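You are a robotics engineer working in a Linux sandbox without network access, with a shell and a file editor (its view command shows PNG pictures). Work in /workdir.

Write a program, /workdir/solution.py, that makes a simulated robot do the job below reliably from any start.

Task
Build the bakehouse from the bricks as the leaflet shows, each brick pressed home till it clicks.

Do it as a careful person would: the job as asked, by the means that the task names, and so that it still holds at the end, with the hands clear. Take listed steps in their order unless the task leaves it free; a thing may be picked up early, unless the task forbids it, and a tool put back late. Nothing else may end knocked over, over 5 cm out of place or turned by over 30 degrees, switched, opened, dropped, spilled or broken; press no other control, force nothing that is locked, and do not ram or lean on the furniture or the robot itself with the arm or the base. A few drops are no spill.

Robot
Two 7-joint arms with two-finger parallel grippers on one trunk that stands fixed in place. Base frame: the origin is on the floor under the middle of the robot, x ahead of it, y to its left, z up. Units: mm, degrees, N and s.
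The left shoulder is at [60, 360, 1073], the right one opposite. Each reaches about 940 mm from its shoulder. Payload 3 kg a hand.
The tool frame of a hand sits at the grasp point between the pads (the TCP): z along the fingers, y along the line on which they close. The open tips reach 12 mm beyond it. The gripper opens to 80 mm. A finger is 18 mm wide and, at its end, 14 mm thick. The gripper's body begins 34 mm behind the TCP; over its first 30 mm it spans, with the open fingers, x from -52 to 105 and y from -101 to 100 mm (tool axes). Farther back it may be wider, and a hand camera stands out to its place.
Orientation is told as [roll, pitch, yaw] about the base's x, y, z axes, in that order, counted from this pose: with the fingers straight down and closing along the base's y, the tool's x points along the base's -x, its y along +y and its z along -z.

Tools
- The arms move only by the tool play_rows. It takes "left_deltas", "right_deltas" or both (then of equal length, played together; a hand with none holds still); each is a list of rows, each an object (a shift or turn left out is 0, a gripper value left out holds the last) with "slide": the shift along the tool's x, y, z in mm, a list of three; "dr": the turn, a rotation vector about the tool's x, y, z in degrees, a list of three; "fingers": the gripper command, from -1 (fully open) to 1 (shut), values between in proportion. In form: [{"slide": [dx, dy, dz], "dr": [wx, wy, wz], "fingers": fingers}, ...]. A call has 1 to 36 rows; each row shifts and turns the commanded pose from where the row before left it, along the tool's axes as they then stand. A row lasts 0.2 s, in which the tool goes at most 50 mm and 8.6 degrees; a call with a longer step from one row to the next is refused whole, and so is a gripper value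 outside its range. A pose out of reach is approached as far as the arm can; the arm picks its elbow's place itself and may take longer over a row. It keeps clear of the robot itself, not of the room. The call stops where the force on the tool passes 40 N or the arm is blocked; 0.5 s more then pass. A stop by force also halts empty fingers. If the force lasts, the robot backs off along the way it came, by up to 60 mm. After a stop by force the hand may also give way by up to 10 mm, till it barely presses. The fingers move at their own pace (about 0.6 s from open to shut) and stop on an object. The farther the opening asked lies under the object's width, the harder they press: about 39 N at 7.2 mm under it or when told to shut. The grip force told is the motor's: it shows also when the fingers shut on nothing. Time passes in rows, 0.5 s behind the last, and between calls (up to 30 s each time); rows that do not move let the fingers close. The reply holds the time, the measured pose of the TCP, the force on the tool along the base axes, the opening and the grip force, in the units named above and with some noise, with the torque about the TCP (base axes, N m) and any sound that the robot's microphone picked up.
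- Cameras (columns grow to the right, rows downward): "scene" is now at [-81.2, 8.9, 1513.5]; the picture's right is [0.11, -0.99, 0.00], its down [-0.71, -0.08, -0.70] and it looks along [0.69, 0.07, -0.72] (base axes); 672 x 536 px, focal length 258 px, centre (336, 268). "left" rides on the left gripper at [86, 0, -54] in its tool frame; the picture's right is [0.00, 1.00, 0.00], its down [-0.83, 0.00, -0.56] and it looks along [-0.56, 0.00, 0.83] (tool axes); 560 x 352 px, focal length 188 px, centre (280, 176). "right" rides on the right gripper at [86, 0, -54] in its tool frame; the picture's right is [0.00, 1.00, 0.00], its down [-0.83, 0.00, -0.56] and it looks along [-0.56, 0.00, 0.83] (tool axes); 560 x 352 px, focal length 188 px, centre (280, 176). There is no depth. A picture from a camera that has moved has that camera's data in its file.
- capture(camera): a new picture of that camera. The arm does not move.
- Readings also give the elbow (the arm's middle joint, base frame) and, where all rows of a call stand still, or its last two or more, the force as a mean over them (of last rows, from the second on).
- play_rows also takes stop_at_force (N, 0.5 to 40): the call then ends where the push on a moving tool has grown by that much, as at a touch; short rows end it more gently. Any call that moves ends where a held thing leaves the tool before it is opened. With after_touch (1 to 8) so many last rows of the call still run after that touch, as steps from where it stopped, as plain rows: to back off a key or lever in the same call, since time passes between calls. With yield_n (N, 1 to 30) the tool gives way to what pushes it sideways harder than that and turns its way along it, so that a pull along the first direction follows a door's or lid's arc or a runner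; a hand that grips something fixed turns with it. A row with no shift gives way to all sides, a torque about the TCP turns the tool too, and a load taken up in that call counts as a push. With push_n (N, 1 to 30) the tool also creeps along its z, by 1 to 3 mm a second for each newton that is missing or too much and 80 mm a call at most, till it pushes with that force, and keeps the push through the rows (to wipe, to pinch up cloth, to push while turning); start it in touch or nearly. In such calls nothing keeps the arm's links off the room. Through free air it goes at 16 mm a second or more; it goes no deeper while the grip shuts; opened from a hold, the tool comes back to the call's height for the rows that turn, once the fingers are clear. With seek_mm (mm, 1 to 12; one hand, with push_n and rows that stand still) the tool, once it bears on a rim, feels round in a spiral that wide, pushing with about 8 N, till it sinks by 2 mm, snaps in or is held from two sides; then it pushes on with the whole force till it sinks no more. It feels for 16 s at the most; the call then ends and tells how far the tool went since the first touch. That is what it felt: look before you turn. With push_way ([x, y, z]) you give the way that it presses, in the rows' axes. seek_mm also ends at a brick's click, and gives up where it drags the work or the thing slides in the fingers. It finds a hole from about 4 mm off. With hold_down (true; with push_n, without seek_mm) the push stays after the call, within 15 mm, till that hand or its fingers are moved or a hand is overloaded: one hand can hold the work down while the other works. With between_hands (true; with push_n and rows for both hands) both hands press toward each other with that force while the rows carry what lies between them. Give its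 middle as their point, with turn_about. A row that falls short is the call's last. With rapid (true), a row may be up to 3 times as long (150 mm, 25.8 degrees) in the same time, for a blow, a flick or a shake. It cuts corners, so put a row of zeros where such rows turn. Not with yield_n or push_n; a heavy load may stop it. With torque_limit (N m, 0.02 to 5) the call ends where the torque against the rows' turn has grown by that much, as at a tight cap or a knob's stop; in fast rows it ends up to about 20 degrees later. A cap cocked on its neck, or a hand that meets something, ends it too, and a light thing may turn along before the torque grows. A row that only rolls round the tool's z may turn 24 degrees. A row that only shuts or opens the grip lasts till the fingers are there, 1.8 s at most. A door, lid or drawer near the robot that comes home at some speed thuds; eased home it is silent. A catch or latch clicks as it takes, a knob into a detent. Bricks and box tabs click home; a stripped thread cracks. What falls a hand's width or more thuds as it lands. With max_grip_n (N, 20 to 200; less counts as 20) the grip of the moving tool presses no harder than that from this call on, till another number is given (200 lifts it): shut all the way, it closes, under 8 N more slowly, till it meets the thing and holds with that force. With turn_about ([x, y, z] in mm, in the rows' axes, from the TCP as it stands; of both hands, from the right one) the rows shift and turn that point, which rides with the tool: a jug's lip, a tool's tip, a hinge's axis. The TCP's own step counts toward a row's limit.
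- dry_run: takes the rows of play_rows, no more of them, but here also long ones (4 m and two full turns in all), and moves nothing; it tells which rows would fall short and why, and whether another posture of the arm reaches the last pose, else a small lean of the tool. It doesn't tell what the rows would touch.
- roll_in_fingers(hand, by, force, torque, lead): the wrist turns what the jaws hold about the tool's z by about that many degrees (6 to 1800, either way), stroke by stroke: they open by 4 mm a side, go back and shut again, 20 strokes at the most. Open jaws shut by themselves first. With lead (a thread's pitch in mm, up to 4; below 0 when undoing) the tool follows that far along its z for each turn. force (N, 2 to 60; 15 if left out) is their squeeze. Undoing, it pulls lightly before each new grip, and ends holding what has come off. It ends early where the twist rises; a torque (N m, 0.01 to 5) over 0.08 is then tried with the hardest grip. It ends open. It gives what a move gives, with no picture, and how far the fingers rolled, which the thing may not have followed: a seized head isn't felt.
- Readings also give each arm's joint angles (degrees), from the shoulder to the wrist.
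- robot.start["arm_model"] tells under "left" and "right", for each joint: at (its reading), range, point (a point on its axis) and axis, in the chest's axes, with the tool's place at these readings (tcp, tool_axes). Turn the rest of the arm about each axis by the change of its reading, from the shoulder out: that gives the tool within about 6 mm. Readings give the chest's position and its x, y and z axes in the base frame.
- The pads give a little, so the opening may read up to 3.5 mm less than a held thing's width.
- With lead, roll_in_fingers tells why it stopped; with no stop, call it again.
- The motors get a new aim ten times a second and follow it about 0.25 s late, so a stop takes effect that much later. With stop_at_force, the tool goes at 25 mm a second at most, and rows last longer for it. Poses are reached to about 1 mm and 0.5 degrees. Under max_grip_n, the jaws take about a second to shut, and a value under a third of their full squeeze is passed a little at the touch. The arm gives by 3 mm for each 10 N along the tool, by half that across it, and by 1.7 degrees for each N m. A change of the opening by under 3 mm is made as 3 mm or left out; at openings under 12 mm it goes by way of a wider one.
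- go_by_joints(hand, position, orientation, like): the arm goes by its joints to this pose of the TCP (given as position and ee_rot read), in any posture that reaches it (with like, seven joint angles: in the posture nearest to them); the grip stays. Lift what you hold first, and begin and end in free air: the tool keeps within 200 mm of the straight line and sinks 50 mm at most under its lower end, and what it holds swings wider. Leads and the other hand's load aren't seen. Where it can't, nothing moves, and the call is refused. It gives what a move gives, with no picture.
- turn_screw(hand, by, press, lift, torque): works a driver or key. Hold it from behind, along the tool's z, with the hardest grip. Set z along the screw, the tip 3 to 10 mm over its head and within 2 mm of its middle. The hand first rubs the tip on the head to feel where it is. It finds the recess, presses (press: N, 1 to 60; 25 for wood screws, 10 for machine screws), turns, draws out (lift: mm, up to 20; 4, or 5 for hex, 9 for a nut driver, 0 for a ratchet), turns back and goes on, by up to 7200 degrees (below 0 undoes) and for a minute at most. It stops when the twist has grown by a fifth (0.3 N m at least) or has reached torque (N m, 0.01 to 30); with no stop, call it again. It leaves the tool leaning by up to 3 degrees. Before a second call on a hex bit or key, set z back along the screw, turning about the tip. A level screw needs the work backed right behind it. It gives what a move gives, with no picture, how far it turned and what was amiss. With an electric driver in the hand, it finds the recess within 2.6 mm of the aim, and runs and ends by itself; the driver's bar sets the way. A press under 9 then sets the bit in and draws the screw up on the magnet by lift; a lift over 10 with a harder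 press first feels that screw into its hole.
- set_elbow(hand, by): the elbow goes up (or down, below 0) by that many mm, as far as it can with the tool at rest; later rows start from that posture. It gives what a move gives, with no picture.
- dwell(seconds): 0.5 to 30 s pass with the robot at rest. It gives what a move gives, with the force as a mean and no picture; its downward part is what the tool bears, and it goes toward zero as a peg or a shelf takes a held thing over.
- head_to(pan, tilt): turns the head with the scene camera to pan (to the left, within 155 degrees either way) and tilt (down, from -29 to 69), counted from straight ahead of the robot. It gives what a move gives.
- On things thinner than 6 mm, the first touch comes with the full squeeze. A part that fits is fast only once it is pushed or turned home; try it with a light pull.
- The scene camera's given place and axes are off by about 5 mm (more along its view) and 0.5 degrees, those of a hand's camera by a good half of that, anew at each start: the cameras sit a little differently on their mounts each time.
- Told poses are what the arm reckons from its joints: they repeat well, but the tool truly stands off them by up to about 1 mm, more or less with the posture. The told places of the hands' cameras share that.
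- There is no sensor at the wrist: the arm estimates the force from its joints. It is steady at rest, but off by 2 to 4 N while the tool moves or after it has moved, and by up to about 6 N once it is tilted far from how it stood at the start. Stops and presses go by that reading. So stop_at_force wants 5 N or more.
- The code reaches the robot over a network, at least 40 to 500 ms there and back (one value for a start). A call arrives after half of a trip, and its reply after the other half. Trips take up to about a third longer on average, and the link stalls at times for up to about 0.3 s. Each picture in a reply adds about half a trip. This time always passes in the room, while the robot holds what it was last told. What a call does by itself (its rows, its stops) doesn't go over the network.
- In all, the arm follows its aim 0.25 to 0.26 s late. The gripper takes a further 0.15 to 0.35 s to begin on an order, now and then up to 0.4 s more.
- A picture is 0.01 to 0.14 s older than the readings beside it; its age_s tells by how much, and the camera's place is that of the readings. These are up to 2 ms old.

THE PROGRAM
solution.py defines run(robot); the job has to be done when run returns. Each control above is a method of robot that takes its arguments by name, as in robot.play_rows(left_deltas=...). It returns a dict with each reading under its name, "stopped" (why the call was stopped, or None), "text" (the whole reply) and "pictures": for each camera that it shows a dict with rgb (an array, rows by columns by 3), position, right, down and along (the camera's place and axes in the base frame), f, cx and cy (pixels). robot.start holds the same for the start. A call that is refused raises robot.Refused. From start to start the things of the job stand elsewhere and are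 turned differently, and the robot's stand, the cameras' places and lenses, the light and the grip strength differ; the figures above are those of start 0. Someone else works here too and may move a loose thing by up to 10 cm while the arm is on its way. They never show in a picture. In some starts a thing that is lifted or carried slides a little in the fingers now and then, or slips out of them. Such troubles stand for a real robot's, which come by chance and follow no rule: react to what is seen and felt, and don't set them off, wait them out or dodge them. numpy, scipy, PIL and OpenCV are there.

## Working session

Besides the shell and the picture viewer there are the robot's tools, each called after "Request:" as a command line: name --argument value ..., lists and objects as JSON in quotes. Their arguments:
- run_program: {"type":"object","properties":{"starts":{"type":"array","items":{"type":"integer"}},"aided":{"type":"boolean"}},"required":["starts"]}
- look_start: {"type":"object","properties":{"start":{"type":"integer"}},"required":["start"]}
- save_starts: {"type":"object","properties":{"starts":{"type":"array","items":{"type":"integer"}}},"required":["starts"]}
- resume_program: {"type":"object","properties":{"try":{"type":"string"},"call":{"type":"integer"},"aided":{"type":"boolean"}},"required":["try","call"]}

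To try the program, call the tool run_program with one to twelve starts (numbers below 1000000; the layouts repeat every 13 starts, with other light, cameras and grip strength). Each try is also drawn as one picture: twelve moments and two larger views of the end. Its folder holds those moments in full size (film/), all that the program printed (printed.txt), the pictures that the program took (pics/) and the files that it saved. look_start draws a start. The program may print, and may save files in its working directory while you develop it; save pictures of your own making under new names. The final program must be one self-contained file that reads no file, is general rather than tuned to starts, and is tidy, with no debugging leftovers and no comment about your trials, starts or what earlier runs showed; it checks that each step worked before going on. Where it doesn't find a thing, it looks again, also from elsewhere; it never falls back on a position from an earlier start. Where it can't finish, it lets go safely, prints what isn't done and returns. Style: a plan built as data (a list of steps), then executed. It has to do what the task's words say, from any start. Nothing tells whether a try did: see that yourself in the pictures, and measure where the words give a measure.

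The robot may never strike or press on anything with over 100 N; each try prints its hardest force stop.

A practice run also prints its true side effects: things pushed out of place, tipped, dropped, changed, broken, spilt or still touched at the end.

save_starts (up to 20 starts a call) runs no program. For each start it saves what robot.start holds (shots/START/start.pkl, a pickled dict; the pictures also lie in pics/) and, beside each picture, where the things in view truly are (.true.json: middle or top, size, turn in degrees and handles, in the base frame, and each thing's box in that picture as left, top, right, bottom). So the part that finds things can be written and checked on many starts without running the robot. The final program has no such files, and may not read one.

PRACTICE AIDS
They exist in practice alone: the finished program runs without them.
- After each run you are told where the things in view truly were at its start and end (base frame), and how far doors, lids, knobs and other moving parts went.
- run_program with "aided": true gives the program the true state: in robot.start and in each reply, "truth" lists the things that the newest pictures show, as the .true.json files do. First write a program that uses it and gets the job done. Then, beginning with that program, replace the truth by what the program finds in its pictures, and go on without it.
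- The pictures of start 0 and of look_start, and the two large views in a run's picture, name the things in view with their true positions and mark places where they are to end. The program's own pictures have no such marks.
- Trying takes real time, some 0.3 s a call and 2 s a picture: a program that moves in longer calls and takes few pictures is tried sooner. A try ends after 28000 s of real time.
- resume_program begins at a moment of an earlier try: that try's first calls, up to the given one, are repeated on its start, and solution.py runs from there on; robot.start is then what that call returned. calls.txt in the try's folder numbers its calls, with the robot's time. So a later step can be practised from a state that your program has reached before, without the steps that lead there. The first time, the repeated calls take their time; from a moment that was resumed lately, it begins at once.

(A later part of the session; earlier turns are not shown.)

Request:
run_program --starts '[222,223,224,225,226,227,228,229,230,231,232,233]'

```text
start 222: the program ran to its end; ended at 1615 s after 669 calls; force stops 0; side effects: none; picture: runs/038_start222/film.png
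truly, at the start (base frame, mm): green base plate middle [782.0, -127.0, 745.0], turned 109.0 degrees; orange two-by-two building plate middle [647.0, 123.0, 745.0], turned 143.0 degrees; grey two-by-two brick middle [855.0, -332.0, 752.0], turned 49.0 degrees; grey two-by-two brick middle [868.0, -437.0, 752.0], turned 93.0 degrees; white two-by-six arch brick middle [659.0, 377.0, 752.0], turned 144.0 degrees; white two-by-two brick middle [644.0, -225.0, 752.0], turned -91.0 degrees; white two-by-two brick middle [916.0, 300.0, 752.0], turned 174.0 degrees; brown two-by-eight building plate middle [778.0, 90.0, 745.0], turned 25.0 degrees; red two-by-two brick middle [696.0, 11.0, 752.0], turned -170.0 degrees; red two-by-three sloped brick middle [618.0, 5.0, 752.0], turned -77.0 degrees; red two-by-three sloped brick middle [716.0, -453.0, 752.0], turned -24.0 degrees; black two-by-two brick middle [745.0, -349.0, 752.0], turned 173.0 degrees; brown two-by-two brick middle [626.0, 231.0, 752.0], turned 109.0 degrees; yellow two-by-two sloped brick middle [662.0, -111.0, 752.0], turned -177.0 degrees; white round brick middle [580.0, 153.0, 752.0], turned -88.0 degrees
truly, at the end (base frame, mm): green base plate middle [701.0, 26.0, 745.0], turned 114.0 degrees; orange two-by-two building plate middle [709.0, 47.0, 752.0], turned 114.0 degrees; grey two-by-two brick middle [696.0, 77.0, 758.0], turned 24.0 degrees; grey two-by-two brick middle [722.0, 18.0, 758.0], turned 24.0 degrees; white two-by-six arch brick middle [709.0, 48.0, 777.0], turned 114.0 degrees; white two-by-two brick middle [696.0, 77.0, 797.0], turned -66.0 degrees; white two-by-two brick middle [722.0, 18.0, 797.0], turned -156.0 degrees; brown two-by-eight building plate middle [709.0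, 48.0, 809.0], turned -66.0 degrees; red two-by-two brick middle [709.0, 48.0, 822.0], turned -156.0 degrees; red two-by-three sloped brick middle [693.0, 84.0, 822.0], turned 114.0 degrees; red two-by-three sloped brick middle [725.0, 11.0, 822.0], turned -66.0 degrees; black two-by-two brick middle [709.0, 48.0, 841.0], turned -156.0 degrees; brown two-by-two brick middle [697.0, -45.0, 758.0], turned -66.0 degrees; yellow two-by-two sloped brick middle [697.0, -45.0, 777.0], turned -66.0 degrees; white round brick middle [720.0, 43.0, 861.0], turned -74.0 degrees
Trying again, since the white round brick doesn't go onto its studs.
Trying again, since the yellow slope has left the fingers.
Standing the fallen yellow slope up.

start 223: the program ran to its end; ended at 860 s after 438 calls; force stops 0; side effects: none; picture: runs/038_start223/film.png
truly, at the start (base frame, mm): green base plate middle [749.0, -118.0, 745.0], turned 90.0 degrees; orange two-by-two building plate middle [738.0, 216.0, 745.0], turned 73.0 degrees; grey two-by-two brick middle [887.0, -268.0, 752.0], turned 36.0 degrees; grey two-by-two brick middle [727.0, -347.0, 752.0], turned 41.0 degrees; white two-by-six arch brick middle [888.0, -133.0, 752.0], turned -75.0 degrees; white two-by-two brick middle [616.0, -310.0, 752.0], turned -132.0 degrees; white two-by-two brick middle [655.0, 27.0, 752.0], turned 174.0 degrees; brown two-by-eight building plate middle [910.0, 169.0, 745.0], turned 153.0 degrees; red two-by-two brick middle [801.0, -406.0, 752.0], turned 173.0 degrees; red two-by-three sloped brick middle [680.0, -425.0, 752.0], turned 115.0 degrees; red two-by-three sloped brick middle [603.0, -415.0, 752.0], turned 1.0 degrees; black two-by-two brick middle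 [650.0, -501.0, 752.0], turned 97.0 degrees; brown two-by-two brick middle [659.0, 263.0, 752.0], turned 10.0 degrees; yellow two-by-two sloped brick middle [689.0, -264.0, 752.0], turned -67.0 degrees; white round brick middle [796.0, 190.0, 752.0], turned -148.0 degrees
truly, at the end (base frame, mm): green base plate middle [680.0, -98.0, 745.0], turned 89.0 degrees; orange two-by-two building plate middle [697.0, -82.0, 752.0], turned -1.0 degrees; grey two-by-two brick middle [696.0, -114.0, 758.0], turned 89.0 degrees; grey two-by-two brick middle [697.0, -51.0, 758.0], turned -1.0 degrees; white two-by-six arch brick middle [697.0, -83.0, 777.0], turned -91.0 degrees; white two-by-two brick middle [696.0, -114.0, 797.0], turned -91.0 degrees; white two-by-two brick middle [697.0, -51.0, 797.0], turned 179.0 degrees; brown two-by-eight building plate middle [697.0, -82.0, 809.0], turned -91.0 degrees; red two-by-two brick middle [697.0, -82.0, 822.0], turned -91.0 degrees; red two-by-three sloped brick middle [697.0, -42.0, 822.0], turned 89.0 degrees; red two-by-three sloped brick middle [696.0, -122.0, 822.0], turned -91.0 degrees; black two-by-two brick middle [697.0, -83.0, 841.0], turned 89.0 degrees; brown two-by-two brick middle [647.0, -162.0, 758.0], turned 179.0 degrees; yellow two-by-two sloped brick middle [647.0, -162.0, 777.0], turned -91.0 degrees; white round brick middle [705.0, -91.0, 861.0], turned -147.0 degrees

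start 224: the program ran to its end; ended at 1437 s after 690 calls; force stops 0; side effects: none; picture: runs/038_start224/film.png
truly, at the start (base frame, mm): green base plate middle [715.0, 6.0, 745.0], turned -6.0 degrees; orange two-by-two building plate middle [669.0, 259.0, 745.0], turned 178.0 degrees; grey two-by-two brick middle [628.0, -456.0, 752.0], turned -81.0 degrees; grey two-by-two brick middle [730.0, -133.0, 752.0], turned -87.0 degrees; white two-by-six arch brick middle [619.0, 354.0, 752.0], turned -90.0 degrees; white two-by-two brick middle [722.0, -221.0, 752.0], turned -178.0 degrees; white two-by-two brick middle [787.0, 298.0, 752.0], turned 47.0 degrees; brown two-by-eight building plate middle [821.0, 155.0, 745.0], turned 164.0 degrees; red two-by-two brick middle [877.0, -172.0, 752.0], turned -152.0 degrees; red two-by-three sloped brick middle [855.0, -241.0, 752.0], turned 144.0 degrees; red two-by-three sloped brick middle [925.0, -285.0, 752.0], turned -97.0 degrees; black two-by-two brick middle [647.0, -335.0, 752.0], turned 69.0 degrees; brown two-by-two brick middle [612.0, 202.0, 752.0], turned -44.0 degrees; yellow two-by-two sloped brick middle [934.0, -492.0, 752.0], turned 133.0 degrees; white round brick middle [583.0, -1.0, 752.0], turned 141.0 degrees
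truly, at the end (base frame, mm): green base plate middle [683.0, -95.0, 745.0], turned -5.0 degrees; orange two-by-two building plate middle [669.0, -77.0, 752.0], turned 85.0 degrees; grey two-by-two brick middle [700.0, -80.0, 758.0], turned 175.0 degrees; grey two-by-two brick middle [637.0, -74.0, 758.0], turned -95.0 degrees; white two-by-six arch brick middle [669.0, -77.0, 777.0], turned -5.0 degrees; white two-by-two brick middle [637.0, -74.0, 797.0], turned 175.0 degrees; white two-by-two brick middle [700.0, -80.0, 797.0], turned 85.0 degrees; brown two-by-eight building plate middle [669.0, -77.0, 809.0], turned 175.0 degrees; red two-by-two brick middle [669.0, -77.0, 822.0], turned 85.0 degrees; red two-by-three sloped brick middle [629.0, -74.0, 822.0], turned 175.0 degrees; red two-by-three sloped brick middle [708.0, -81.0, 822.0], turned -5.0 degrees; black two-by-two brick middle [669.0, -77.0, 841.0], turned 175.0 degrees; brown two-by-two brick middle [744.0, -132.0, 758.0], turned 85.0 degrees; yellow two-by-two sloped brick middle [744.0, -132.0, 777.0], turned -5.0 degrees; white round brick middle [677.0, -70.0, 861.0], turned 111.0 degrees
Not sure: 1 of the parts weren't heard to click.

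start 225: the program ran to its end; ended at 2031 s after 899 calls; force stops 1, the hardest at 55 N; side effects: bakehouse on the floor; picture: runs/038_start225/film.png
truly, at the start (base frame, mm): green base plate middle [829.0, 22.0, 745.0], turned 178.0 degrees; orange two-by-two building plate middle [694.0, 166.0, 745.0], turned 158.0 degrees; grey two-by-two brick middle [837.0, -356.0, 752.0], turned -84.0 degrees; grey two-by-two brick middle [751.0, -163.0, 752.0], turned 7.0 degrees; white two-by-six arch brick middle [711.0, 377.0, 752.0], turned -107.0 degrees; white two-by-two brick middle [678.0, 29.0, 752.0], turned -42.0 degrees; white two-by-two brick middle [757.0, 145.0, 752.0], turned 32.0 degrees; brown two-by-eight building plate middle [883.0, 362.0, 745.0], turned -31.0 degrees; red two-by-two brick middle [597.0, -86.0, 752.0], turned 153.0 degrees; red two-by-three sloped brick middle [782.0, -102.0, 752.0], turned 133.0 degrees; red two-by-three sloped brick middle [672.0, -220.0, 752.0], turned 155.0 degrees; black two-by-two brick middle [748.0, -407.0, 752.0], turned -19.0 degrees; brown two-by-two brick middle [668.0, -59.0, 752.0], turned 14.0 degrees; yellow two-by-two sloped brick middle [686.0, -346.0, 752.0], turned 46.0 degrees; white round brick middle [611.0, 166.0, 752.0], turned -23.0 degrees
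truly, at the end (base frame, mm): green base plate middle [681.0, -193.0, 745.0], turned 170.0 degrees; orange two-by-two building plate middle [668.0, -175.0, 752.0], turned -10.0 degrees; grey two-by-two brick middle [700.0, -180.0, 758.0], turned -100.0 degrees; grey two-by-two brick middle [637.0, -169.0, 758.0], turned -100.0 degrees; white two-by-six arch brick middle [668.0, -175.0, 777.0], turned 170.0 degrees; white two-by-two brick middle [637.0, -169.0, 797.0], turned -100.0 degrees; white two-by-two brick middle [700.0, -180.0, 796.0], turned -10.0 degrees; brown two-by-eight building plate middle [668.0, -174.0, 809.0], turned 170.0 degrees; red two-by-two brick middle [669.0, -174.0, 822.0], turned 170.0 degrees; red two-by-three sloped brick middle [708.0, -182.0, 822.0], turned -10.0 degrees; red two-by-three sloped brick middle [629.0, -167.0, 822.0], turned 170.0 degrees; black two-by-two brick middle [669.0, -174.0, 841.0], turned 80.0 degrees; brown two-by-two brick middle [739.0, -236.0, 758.0], turned -100.0 degrees; yellow two-by-two sloped brick middle [686.0, -346.0, 752.0], turned 46.0 degrees
Trying again, since the long brown plate has left the fingers.
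Trying again, since the white round brick didn't stay on its studs.
Trying again, since no white round brick is to be found.
Trying again, since the right hand didn't get where it was sent.
Trying again, since the base plate can't be made out.
Trying again, since no white round brick is to be found.
Trying again, since the base plate can't be made out.
Trying again, since the base plate can't be made out.
Trying again, since the base plate can't be made out.
Not done: step 10, the white round brick.
Not done: step 10, the yellow slope.

start 226: the program ran to its end; ended at 951 s after 464 calls; force stops 0; side effects: none; picture: runs/038_start226/film.png
truly, at the start (base frame, mm): green base plate middle [780.0, 56.0, 745.0], turned 99.0 degrees; orange two-by-two building plate middle [632.0, 403.0, 745.0], turned -156.0 degrees; grey two-by-two brick middle [759.0, -250.0, 752.0], turned 58.0 degrees; grey two-by-two brick middle [759.0, -74.0, 752.0], turned 80.0 degrees; white two-by-six arch brick middle [614.0, 223.0, 752.0], turned 129.0 degrees; white two-by-two brick middle [690.0, -165.0, 752.0], turned 6.0 degrees; white two-by-two brick middle [768.0, 498.0, 752.0], turned 110.0 degrees; brown two-by-eight building plate middle [752.0, 285.0, 745.0], turned -165.0 degrees; red two-by-two brick middle [885.0, -116.0, 752.0], turned 146.0 degrees; red two-by-three sloped brick middle [628.0, -181.0, 752.0], turned -156.0 degrees; red two-by-three sloped brick middle [668.0, -4.0, 752.0], turned -42.0 degrees; black two-by-two brick middle [646.0, -292.0, 752.0], turned 172.0 degrees; brown two-by-two brick middle [706.0, 205.0, 752.0], turned -157.0 degrees; yellow two-by-two sloped brick middle [601.0, -99.0, 752.0], turned 65.0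 degrees; white round brick middle [626.0, 82.0, 752.0], turned -172.0 degrees
truly, at the end (base frame, mm): green base plate middle [721.0, -9.0, 745.0], turned 99.0 degrees; orange two-by-two building plate middle [734.0, 9.0, 752.0], turned -171.0 degrees; grey two-by-two brick middle [739.0, -23.0, 758.0], turned 100.0 degrees; grey two-by-two brick middle [729.0, 41.0, 758.0], turned -170.0 degrees; white two-by-six arch brick middle [734.0, 9.0, 777.0], turned 99.0 degrees; white two-by-two brick middle [729.0, 41.0, 797.0], turned 99.0 degrees; white two-by-two brick middle [739.0, -23.0, 796.0], turned 99.0 degrees; brown two-by-eight building plate middle [734.0, 9.0, 809.0], turned 99.0 degrees; red two-by-two brick middle [734.0, 9.0, 822.0], turned 100.0 degrees; red two-by-three sloped brick middle [741.0, -30.0, 822.0], turned -81.0 degrees; red two-by-three sloped brick middle [728.0, 48.0, 822.0], turned 99.0 degrees; black two-by-two brick middle [734.0, 9.0, 841.0], turned -170.0 degrees; brown two-by-two brick middle [700.0, -78.0, 758.0], turned 99.0 degrees; yellow two-by-two sloped brick middle [700.0, -78.0, 777.0], turned -81.0 degrees; white round brick middle [743.0, 3.0, 861.0], turned 158.0 degrees

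start 227: the program ran to its end; ended at 986 s after 439 calls; force stops 0; side effects: none; picture: runs/038_start227/film.png
truly, at the start (base frame, mm): green base plate middle [842.0, -20.0, 745.0], turned -46.0 degrees; orange two-by-two building plate middle [587.0, 161.0, 745.0], turned -74.0 degrees; grey two-by-two brick middle [688.0, -9.0, 752.0], turned -145.0 degrees; grey two-by-two brick middle [606.0, 87.0, 752.0], turned -68.0 degrees; white two-by-six arch brick middle [715.0, 185.0, 752.0], turned 96.0 degrees; white two-by-two brick middle [685.0, -218.0, 752.0], turned -176.0 degrees; white two-by-two brick middle [656.0, 143.0, 752.0], turned 162.0 degrees; brown two-by-eight building plate middle [824.0, 214.0, 745.0], turned -143.0 degrees; red two-by-two brick middle [819.0, -372.0, 752.0], turned 155.0 degrees; red two-by-three sloped brick middle [618.0, -109.0, 752.0], turned 18.0 degrees; red two-by-three sloped brick middle [610.0, -39.0, 752.0], turned -97.0 degrees; black two-by-two brick middle [710.0, -135.0, 752.0], turned -29.0 degrees; brown two-by-two brick middle [717.0, 392.0, 752.0], turned -102.0 degrees; yellow two-by-two sloped brick middle [676.0, -387.0, 752.0], turned -152.0 degrees; white round brick middle [766.0, 117.0, 752.0], turned -82.0 degrees
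truly, at the end (base frame, mm): green base plate middle [724.0, 3.0, 745.0], turned -47.0 degrees; orange two-by-two building plate middle [724.0, 26.0, 752.0], turned -46.0 degrees; grey two-by-two brick middle [746.0, 3.0, 758.0], turned -137.0 degrees; grey two-by-two brick middle [702.0, 49.0, 758.0], turned 43.0 degrees; white two-by-six arch brick middle [724.0, 26.0, 777.0], turned 133.0 degrees; white two-by-two brick middle [746.0, 3.0, 797.0], turned -137.0 degrees; white two-by-two brick middle [702.0, 49.0, 797.0], turned 133.0 degrees; brown two-by-eight building plate middle [724.0, 26.0, 809.0], turned -47.0 degrees; red two-by-two brick middle [724.0, 26.0, 822.0], turned -137.0 degrees; red two-by-three sloped brick middle [752.0, -3.0, 822.0], turned -47.0 degrees; red two-by-three sloped brick middle [697.0, 55.0, 822.0], turned 133.0 degrees; black two-by-two brick middle [724.0, 26.0, 841.0], turned -47.0 degrees; brown two-by-two brick middle [744.0, -65.0, 758.0], turned 43.0 degrees; yellow two-by-two sloped brick middle [744.0, -65.0, 777.0], turned -47.0 degrees; white round brick middle [736.0, 26.0, 861.0], turned -28.0 degrees

start 228: the program ran to its end; ended at 1015 s after 479 calls; force stops 0; side effects: none; picture: runs/038_start228/film.png
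truly, at the start (base frame, mm): green base plate middle [800.0, 67.0, 745.0], turned 8.0 degrees; orange two-by-two building plate middle [629.0, -95.0, 745.0], turned 36.0 degrees; grey two-by-two brick middle [785.0, -42.0, 752.0], turned 177.0 degrees; grey two-by-two brick middle [675.0, -18.0, 752.0], turned -178.0 degrees; white two-by-six arch brick middle [770.0, 209.0, 752.0], turned 26.0 degrees; white two-by-two brick middle [811.0, -415.0, 752.0], turned 148.0 degrees; white two-by-two brick middle [624.0, 298.0, 752.0], turned -159.0 degrees; brown two-by-eight building plate middle [643.0, 480.0, 745.0], turned 149.0 degrees; red two-by-two brick middle [729.0, -153.0, 752.0], turned -163.0 degrees; red two-by-three sloped brick middle [699.0, -329.0, 752.0], turned -151.0 degrees; red two-by-three sloped brick middle [615.0, 56.0, 752.0], turned -172.0 degrees; black two-by-two brick middle [923.0, -196.0, 752.0], turned -108.0 degrees; brown two-by-two brick middle [862.0, 304.0, 752.0], turned 170.0 degrees; yellow two-by-two sloped brick middle [612.0, -20.0, 752.0], turned -172.0 degrees; white round brick middle [579.0, 245.0, 752.0], turned 117.0 degrees
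truly, at the end (base frame, mm): green base plate middle [662.0, 117.0, 745.0], turned 10.0 degrees; orange two-by-two building plate middle [644.0, 130.0, 752.0], turned 9.0 degrees; grey two-by-two brick middle [675.0, 135.0, 758.0], turned 9.0 degrees; grey two-by-two brick middle [612.0, 124.0, 758.0], turned -170.0 degrees; white two-by-six arch brick middle [644.0, 130.0, 777.0], turned 9.0 degrees; white two-by-two brick middle [675.0, 135.0, 797.0], turned -170.0 degrees; white two-by-two brick middle [612.0, 124.0, 797.0], turned 10.0 degrees; brown two-by-eight building plate middle [644.0, 130.0, 809.0], turned -171.0 degrees; red two-by-two brick middle [644.0, 130.0, 822.0], turned -170.0 degrees; red two-by-three sloped brick middle [683.0, 136.0, 822.0], turned 9.0 degrees; red two-by-three sloped brick middle [604.0, 123.0, 822.0], turned -170.0 degrees; black two-by-two brick middle [644.0, 130.0, 841.0], turned -80.0 degrees; brown two-by-two brick middle [731.0, 96.0, 758.0], turned 10.0 degrees; yellow two-by-two sloped brick middle [731.0, 96.0, 777.0], turned 10.0 degrees; white round brick middle [650.0, 139.0, 861.0], turned 109.0 degrees
Trying again, since the white brick has left the fingers.

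start 229: the program ran to its end; ended at 1508 s after 631 calls; force stops 1, the hardest at 40 N; side effects: none; picture: runs/038_start229/film.png
truly, at the start (base frame, mm): green base plate middle [820.0, 191.0, 745.0], turned -174.0 degrees; orange two-by-two building plate middle [773.0, -35.0, 745.0], turned -166.0 degrees; grey two-by-two brick middle [844.0, -19.0, 752.0], turned -93.0 degrees; grey two-by-two brick middle [809.0, -304.0, 752.0], turned 44.0 degrees; white two-by-six arch brick middle [716.0, 393.0, 752.0], turned 86.0 degrees; white two-by-two brick middle [740.0, 46.0, 752.0], turned 101.0 degrees; white two-by-two brick middle [670.0, 281.0, 752.0], turned -146.0 degrees; brown two-by-eight building plate middle [630.0, 392.0, 745.0], turned -108.0 degrees; red two-by-two brick middle [809.0, -226.0, 752.0], turned 79.0 degrees; red two-by-three sloped brick middle [696.0, -251.0, 752.0], turned -122.0 degrees; red two-by-three sloped brick middle [611.0, -166.0, 752.0], turned -151.0 degrees; black two-by-two brick middle [879.0, 39.0, 752.0], turned -58.0 degrees; brown two-by-two brick middle [657.0, 179.0, 752.0], turned -162.0 degrees; yellow two-by-two sloped brick middle [792.0, -104.0, 752.0], turned -39.0 degrees; white round brick middle [887.0, 390.0, 752.0], turned -136.0 degrees
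truly, at the end (base frame, mm): green base plate middle [664.0, 152.0, 745.0], turned -174.0 degrees; orange two-by-two building plate middle [646.0, 167.0, 752.0], turned -174.0 degrees; grey two-by-two brick middle [614.0, 164.0, 758.0], turned 6.0 degrees; grey two-by-two brick middle [678.0, 170.0, 758.0], turned 96.0 degrees; white two-by-six arch brick middle [646.0, 167.0, 777.0], turned -174.0 degrees; white two-by-two brick middle [678.0, 170.0, 796.0], turned -174.0 degrees; white two-by-two brick middle [614.0, 164.0, 797.0], turned 96.0 degrees; brown two-by-eight building plate middle [646.0, 167.0, 809.0], turned 6.0 degrees; red two-by-two brick middle [646.0, 167.0, 822.0], turned -174.0 degrees; red two-by-three sloped brick middle [686.0, 171.0, 822.0], turned 6.0 degrees; red two-by-three sloped brick middle [606.0, 163.0, 822.0], turned -174.0 degrees; black two-by-two brick middle [646.0, 167.0, 841.0], turned -174.0 degrees; brown two-by-two brick middle [730.0, 127.0, 758.0], turned -174.0 degrees; yellow two-by-two sloped brick middle [730.0, 127.0, 777.0], turned 6.0 degrees; white round brick middle [653.0, 176.0, 860.0], turned -36.0 degrees
Trying again, since the looks at the black brick don't agree.
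Trying again, since the looks at the black brick don't agree.
Trying again, since the looks at the black brick don't agree.
Trying again, since the looks at the black brick don't agree.
Trying again, since the looks at the black brick don't agree.
Trying again, since the looks at the black brick don't agree.

start 230: the program ran to its end; ended at 1149 s after 547 calls; force stops 0; side effects: none; picture: runs/038_start230/film.png
truly, at the start (base frame, mm): green base plate middle [629.0, -289.0, 745.0], turned -90.0 degrees; orange two-by-two building plate middle [832.0, 298.0, 745.0], turned -47.0 degrees; grey two-by-two brick middle [595.0, -432.0, 752.0], turned -100.0 degrees; grey two-by-two brick middle [778.0, -80.0, 752.0], turned 114.0 degrees; white two-by-six arch brick middle [831.0, 5.0, 752.0], turned 52.0 degrees; white two-by-two brick middle [786.0, -281.0, 752.0], turned -147.0 degrees; white two-by-two brick middle [695.0, 239.0, 752.0], turned 61.0 degrees; brown two-by-eight building plate middle [643.0, 361.0, 745.0], turned 93.0 degrees; red two-by-two brick middle [654.0, -521.0, 752.0], turned 6.0 degrees; red two-by-three sloped brick middle [706.0, -99.0, 752.0], turned 135.0 degrees; red two-by-three sloped brick middle [798.0, -192.0, 752.0], turned 15.0 degrees; black two-by-two brick middle [759.0, -525.0, 752.0], turned -67.0 degrees; brown two-by-two brick middle [748.0, 51.0, 752.0], turned -133.0 degrees; yellow two-by-two sloped brick middle [861.0, -451.0, 752.0], turned -35.0 degrees; white round brick middle [588.0, -52.0, 752.0], turned 157.0 degrees
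truly, at the end (base frame, mm): green base plate middle [673.0, -115.0, 745.0], turned -90.0 degrees; orange two-by-two building plate middle [689.0, -99.0, 752.0], turned 0.0 degrees; grey two-by-two brick middle [689.0, -131.0, 758.0], turned 0.0 degrees; grey two-by-two brick middle [689.0, -67.0, 758.0], turned 180.0 degrees; white two-by-six arch brick middle [689.0, -99.0, 777.0], turned 90.0 degrees; white two-by-two brick middle [689.0, -67.0, 797.0], turned -180.0 degrees; white two-by-two brick middle [689.0, -131.0, 797.0], turned 0.0 degrees; brown two-by-eight building plate middle [689.0, -99.0, 809.0], turned 90.0 degrees; red two-by-two brick middle [689.0, -99.0, 822.0], turned -180.0 degrees; red two-by-three sloped brick middle [689.0, -139.0, 822.0], turned -90.0 degrees; red two-by-three sloped brick middle [689.0, -59.0, 822.0], turned 90.0 degrees; black two-by-two brick middle [689.0, -100.0, 841.0], turned 0.0 degrees; brown two-by-two brick middle [641.0, -179.0, 758.0], turned -180.0 degrees; yellow two-by-two sloped brick middle [641.0, -179.0, 777.0], turned -90.0 degrees; white round brick middle [697.0, -108.0, 861.0], turned -147.0 degrees
Trying again, since the red brick has left the fingers.

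start 231: the program ran to its end; ended at 1117 s after 510 calls; force stops 1, the hardest at 40 N; side effects: none; picture: runs/038_start231/film.png
truly, at the start (base frame, mm): green base plate middle [797.0, 141.0, 745.0], turned -26.0 degrees; orange two-by-two building plate middle [620.0, 339.0, 745.0], turned -104.0 degrees; grey two-by-two brick middle [813.0, -36.0, 752.0], turned -142.0 degrees; white two-by-six arch brick middle [754.0, -155.0, 752.0], turned 104.0 degrees; white two-by-two brick middle [673.0, -25.0, 752.0], turned -83.0 degrees; white two-by-two brick middle [665.0, 245.0, 752.0], turned -7.0 degrees; brown two-by-eight building plate middle [775.0, 345.0, 745.0], turned -7.0 degrees; red two-by-two brick middle [668.0, -232.0, 752.0], turned -131.0 degrees; red two-by-three sloped brick middle [605.0, 115.0, 752.0], turned 112.0 degrees; red two-by-three sloped brick middle [731.0, -354.0, 752.0], turned -80.0 degrees; black two-by-two brick middle [886.0, -44.0, 752.0], turned 74.0 degrees; brown two-by-two brick middle [598.0, 44.0, 752.0], turned -174.0 degrees; yellow two-by-two sloped brick middle [852.0, -264.0, 752.0], turned -26.0 degrees; white round brick middle [620.0, -70.0, 752.0], turned -102.0 degrees
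truly, at the end (base frame, mm): green base plate middle [665.0, 111.0, 745.0], turned -25.0 degrees; orange two-by-two building plate middle [658.0, 133.0, 752.0], turned -25.0 degrees; grey two-by-two brick middle [686.0, 119.0, 758.0], turned 65.0 degrees; grey two-by-two brick middle [629.0, 146.0, 758.0], turned -25.0 degrees; white two-by-six arch brick middle [658.0, 133.0, 777.0], turned 155.0 degrees; white two-by-two brick middle [686.0, 119.0, 797.0], turned -115.0 degrees; white two-by-two brick middle [629.0, 146.0, 797.0], turned 65.0 degrees; brown two-by-eight building plate middle [658.0, 133.0, 809.0], turned -25.0 degrees; red two-by-two brick middle [658.0, 133.0, 822.0], turned 155.0 degrees; red two-by-three sloped brick middle [621.0, 150.0, 822.0], turned 155.0 degrees; red two-by-three sloped brick middle [694.0, 116.0, 822.0], turned -25.0 degrees; black two-by-two brick middle [658.0, 133.0, 841.0], turned -25.0 degrees; brown two-by-two brick middle [709.0, 55.0, 758.0], turned -115.0 degrees; yellow two-by-two sloped brick middle [709.0, 55.0, 777.0], turned -25.0 degrees; white round brick middle [668.0, 137.0, 861.0], turned -77.0 degrees

start 232: the program ran to its end; ended at 611 s after 313 calls; force stops 0; side effects: none; picture: runs/038_start232/film.png
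truly, at the start (base frame, mm): green base plate middle [800.0, -92.0, 745.0], turned 136.0 degrees; orange two-by-two building plate middle [788.0, 176.0, 745.0], turned 21.0 degrees; grey two-by-two brick middle [658.0, -24.0, 752.0], turned 164.0 degrees; grey two-by-two brick middle [656.0, -105.0, 752.0], turned -80.0 degrees; white two-by-six arch brick middle [803.0, 434.0, 752.0], turned 31.0 degrees; white two-by-two brick middle [692.0, -384.0, 752.0], turned -48.0 degrees; white two-by-two brick middle [737.0, 41.0, 752.0], turned -56.0 degrees; brown two-by-eight building plate middle [626.0, 174.0, 745.0], turned -97.0 degrees; red two-by-two brick middle [733.0, -322.0, 752.0], turned 131.0 degrees; red two-by-three sloped brick middle [595.0, -130.0, 752.0], turned 12.0 degrees; red two-by-three sloped brick middle [850.0, -318.0, 752.0], turned -14.0 degrees; black two-by-two brick middle [743.0, -229.0, 752.0], turned -60.0 degrees; brown two-by-two brick middle [634.0, 361.0, 752.0], turned 4.0 degrees; yellow two-by-two sloped brick middle [665.0, -262.0, 752.0], turned -47.0 degrees; white round brick middle [770.0, 279.0, 752.0], turned -31.0 degrees
truly, at the end (base frame, mm): 
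Trying again, since the white arch has left the fingers.
Standing the fallen white arch up.
Standing the fallen white arch up.
Trying again, since the left arm refused a move (it found no way there; nothing moved).
While recovering: the left arm refused a move (it found no way there; nothing moved).
While recovering: the left hand didn't get where it was sent.
While recovering: the left hand didn't get where it was sent.
Trying again, since the left arm refused a move (it found no way there; nothing moved).
While recovering: the left hand didn't get where it was sent.
While recovering: the left hand didn't get where it was sent.
While recovering: the left hand didn't get where it was sent.
Trying again, since the left arm refused a move (it found no way there; nothing moved).
While recovering: the left hand didn't get where it was sent.
While recovering: the left hand didn't get where it was sent.
While recovering: the left hand didn't get where it was sent.
Trying again, since the left arm refused a move (it found no way there; nothing moved).
While recovering: the left hand didn't get where it was sent.
While recovering: the left hand didn't get where it was sent.
While recovering: the left hand didn't get where it was sent.
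Trying again, since the left arm refused a move (it found no way there; nothing moved).
While recovering: the left hand didn't get where it was sent.
While recovering: the left hand didn't get where it was sent.
While recovering: the left hand didn't get where it was sent.
Trying again, since the left arm refused a move (it found no way there; nothing moved).
While recovering: the left hand didn't get where it was sent.
While recovering: the left hand didn't get where it was sent.
While recovering: the left hand didn't get where it was sent.
Trying again, since the left arm refused a move (it found no way there; nothing moved).
While recovering: the left hand didn't get where it was sent.
While recovering: the left hand didn't get where it was sent.
While recovering: the left hand didn't get where it was sent.
Not done: step 4, the white arch.
Not done: step 5, the white brick.
Not done: step 5, the white brick.
Not done: step 6, the long brown plate.
Not done: step 7, the red brick.
Not done: step 7, the red slope.
Not done: step 7, the red slope.
Not done: step 8, the black brick.
Not done: step 9, the brown brick.
Not done: step 10, the white round brick.
Not done: step 10, the yellow slope.

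start 233: the program ran to its end; ended at 1059 s after 498 calls; force stops 0; side effects: none; picture: runs/038_start233/film.png
truly, at the start (base frame, mm): green base plate middle [871.0, 118.0, 745.0], turned 123.0 degrees; orange two-by-two building plate middle [807.0, 526.0, 745.0], turned 18.0 degrees; grey two-by-two brick middle [656.0, -116.0, 752.0], turned -38.0 degrees; grey two-by-two brick middle [740.0, -309.0, 752.0], turned 176.0 degrees; white two-by-six arch brick middle [848.0, -53.0, 752.0], turned 24.0 degrees; white two-by-two brick middle [738.0, -219.0, 752.0], turned 101.0 degrees; white two-by-two brick middle [694.0, 290.0, 752.0], turned -2.0 degrees; brown two-by-eight building plate middle [633.0, 165.0, 745.0], turned 91.0 degrees; red two-by-two brick middle [747.0, -118.0, 752.0], turned 87.0 degrees; red two-by-three sloped brick middle [696.0, -44.0, 752.0], turned 135.0 degrees; red two-by-three sloped brick middle [680.0, -269.0, 752.0], turned 97.0 degrees; black two-by-two brick middle [750.0, 117.0, 752.0], turned 150.0 degrees; brown two-by-two brick middle [690.0, 186.0, 752.0], turned -119.0 degrees; yellow two-by-two sloped brick middle [592.0, -258.0, 752.0], turned 165.0 degrees; white round brick middle [837.0, 275.0, 752.0], turned 12.0 degrees
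truly, at the end (base frame, mm): green base plate middle [716.0, 15.0, 745.0], turned 124.0 degrees; orange two-by-two building plate middle [720.0, 38.0, 752.0], turned -56.0 degrees; grey two-by-two brick middle [702.0, 64.0, 758.0], turned -56.0 degrees; grey two-by-two brick middle [738.0, 11.0, 758.0], turned -56.0 degrees; white two-by-six arch brick middle [720.0, 38.0, 777.0], turned -56.0 degrees; white two-by-two brick middle [702.0, 64.0, 796.0], turned -146.0 degrees; white two-by-two brick middle [738.0, 11.0, 797.0], turned 34.0 degrees; brown two-by-eight building plate middle [720.0, 38.0, 809.0], turned 124.0 degrees; red two-by-two brick middle [720.0, 38.0, 822.0], turned 34.0 degrees; red two-by-three sloped brick middle [698.0, 71.0, 822.0], turned 124.0 degrees; red two-by-three sloped brick middle [743.0, 5.0, 822.0], turned -56.0 degrees; black two-by-two brick middle [720.0, 38.0, 841.0], turned -146.0 degrees; brown two-by-two brick middle [726.0, -56.0, 758.0], turned -146.0 degrees; yellow two-by-two sloped brick middle [726.0, -56.0, 777.0], turned -56.0 degrees; white round brick middle [731.0, 35.0, 861.0], turned -80.0 degrees
```

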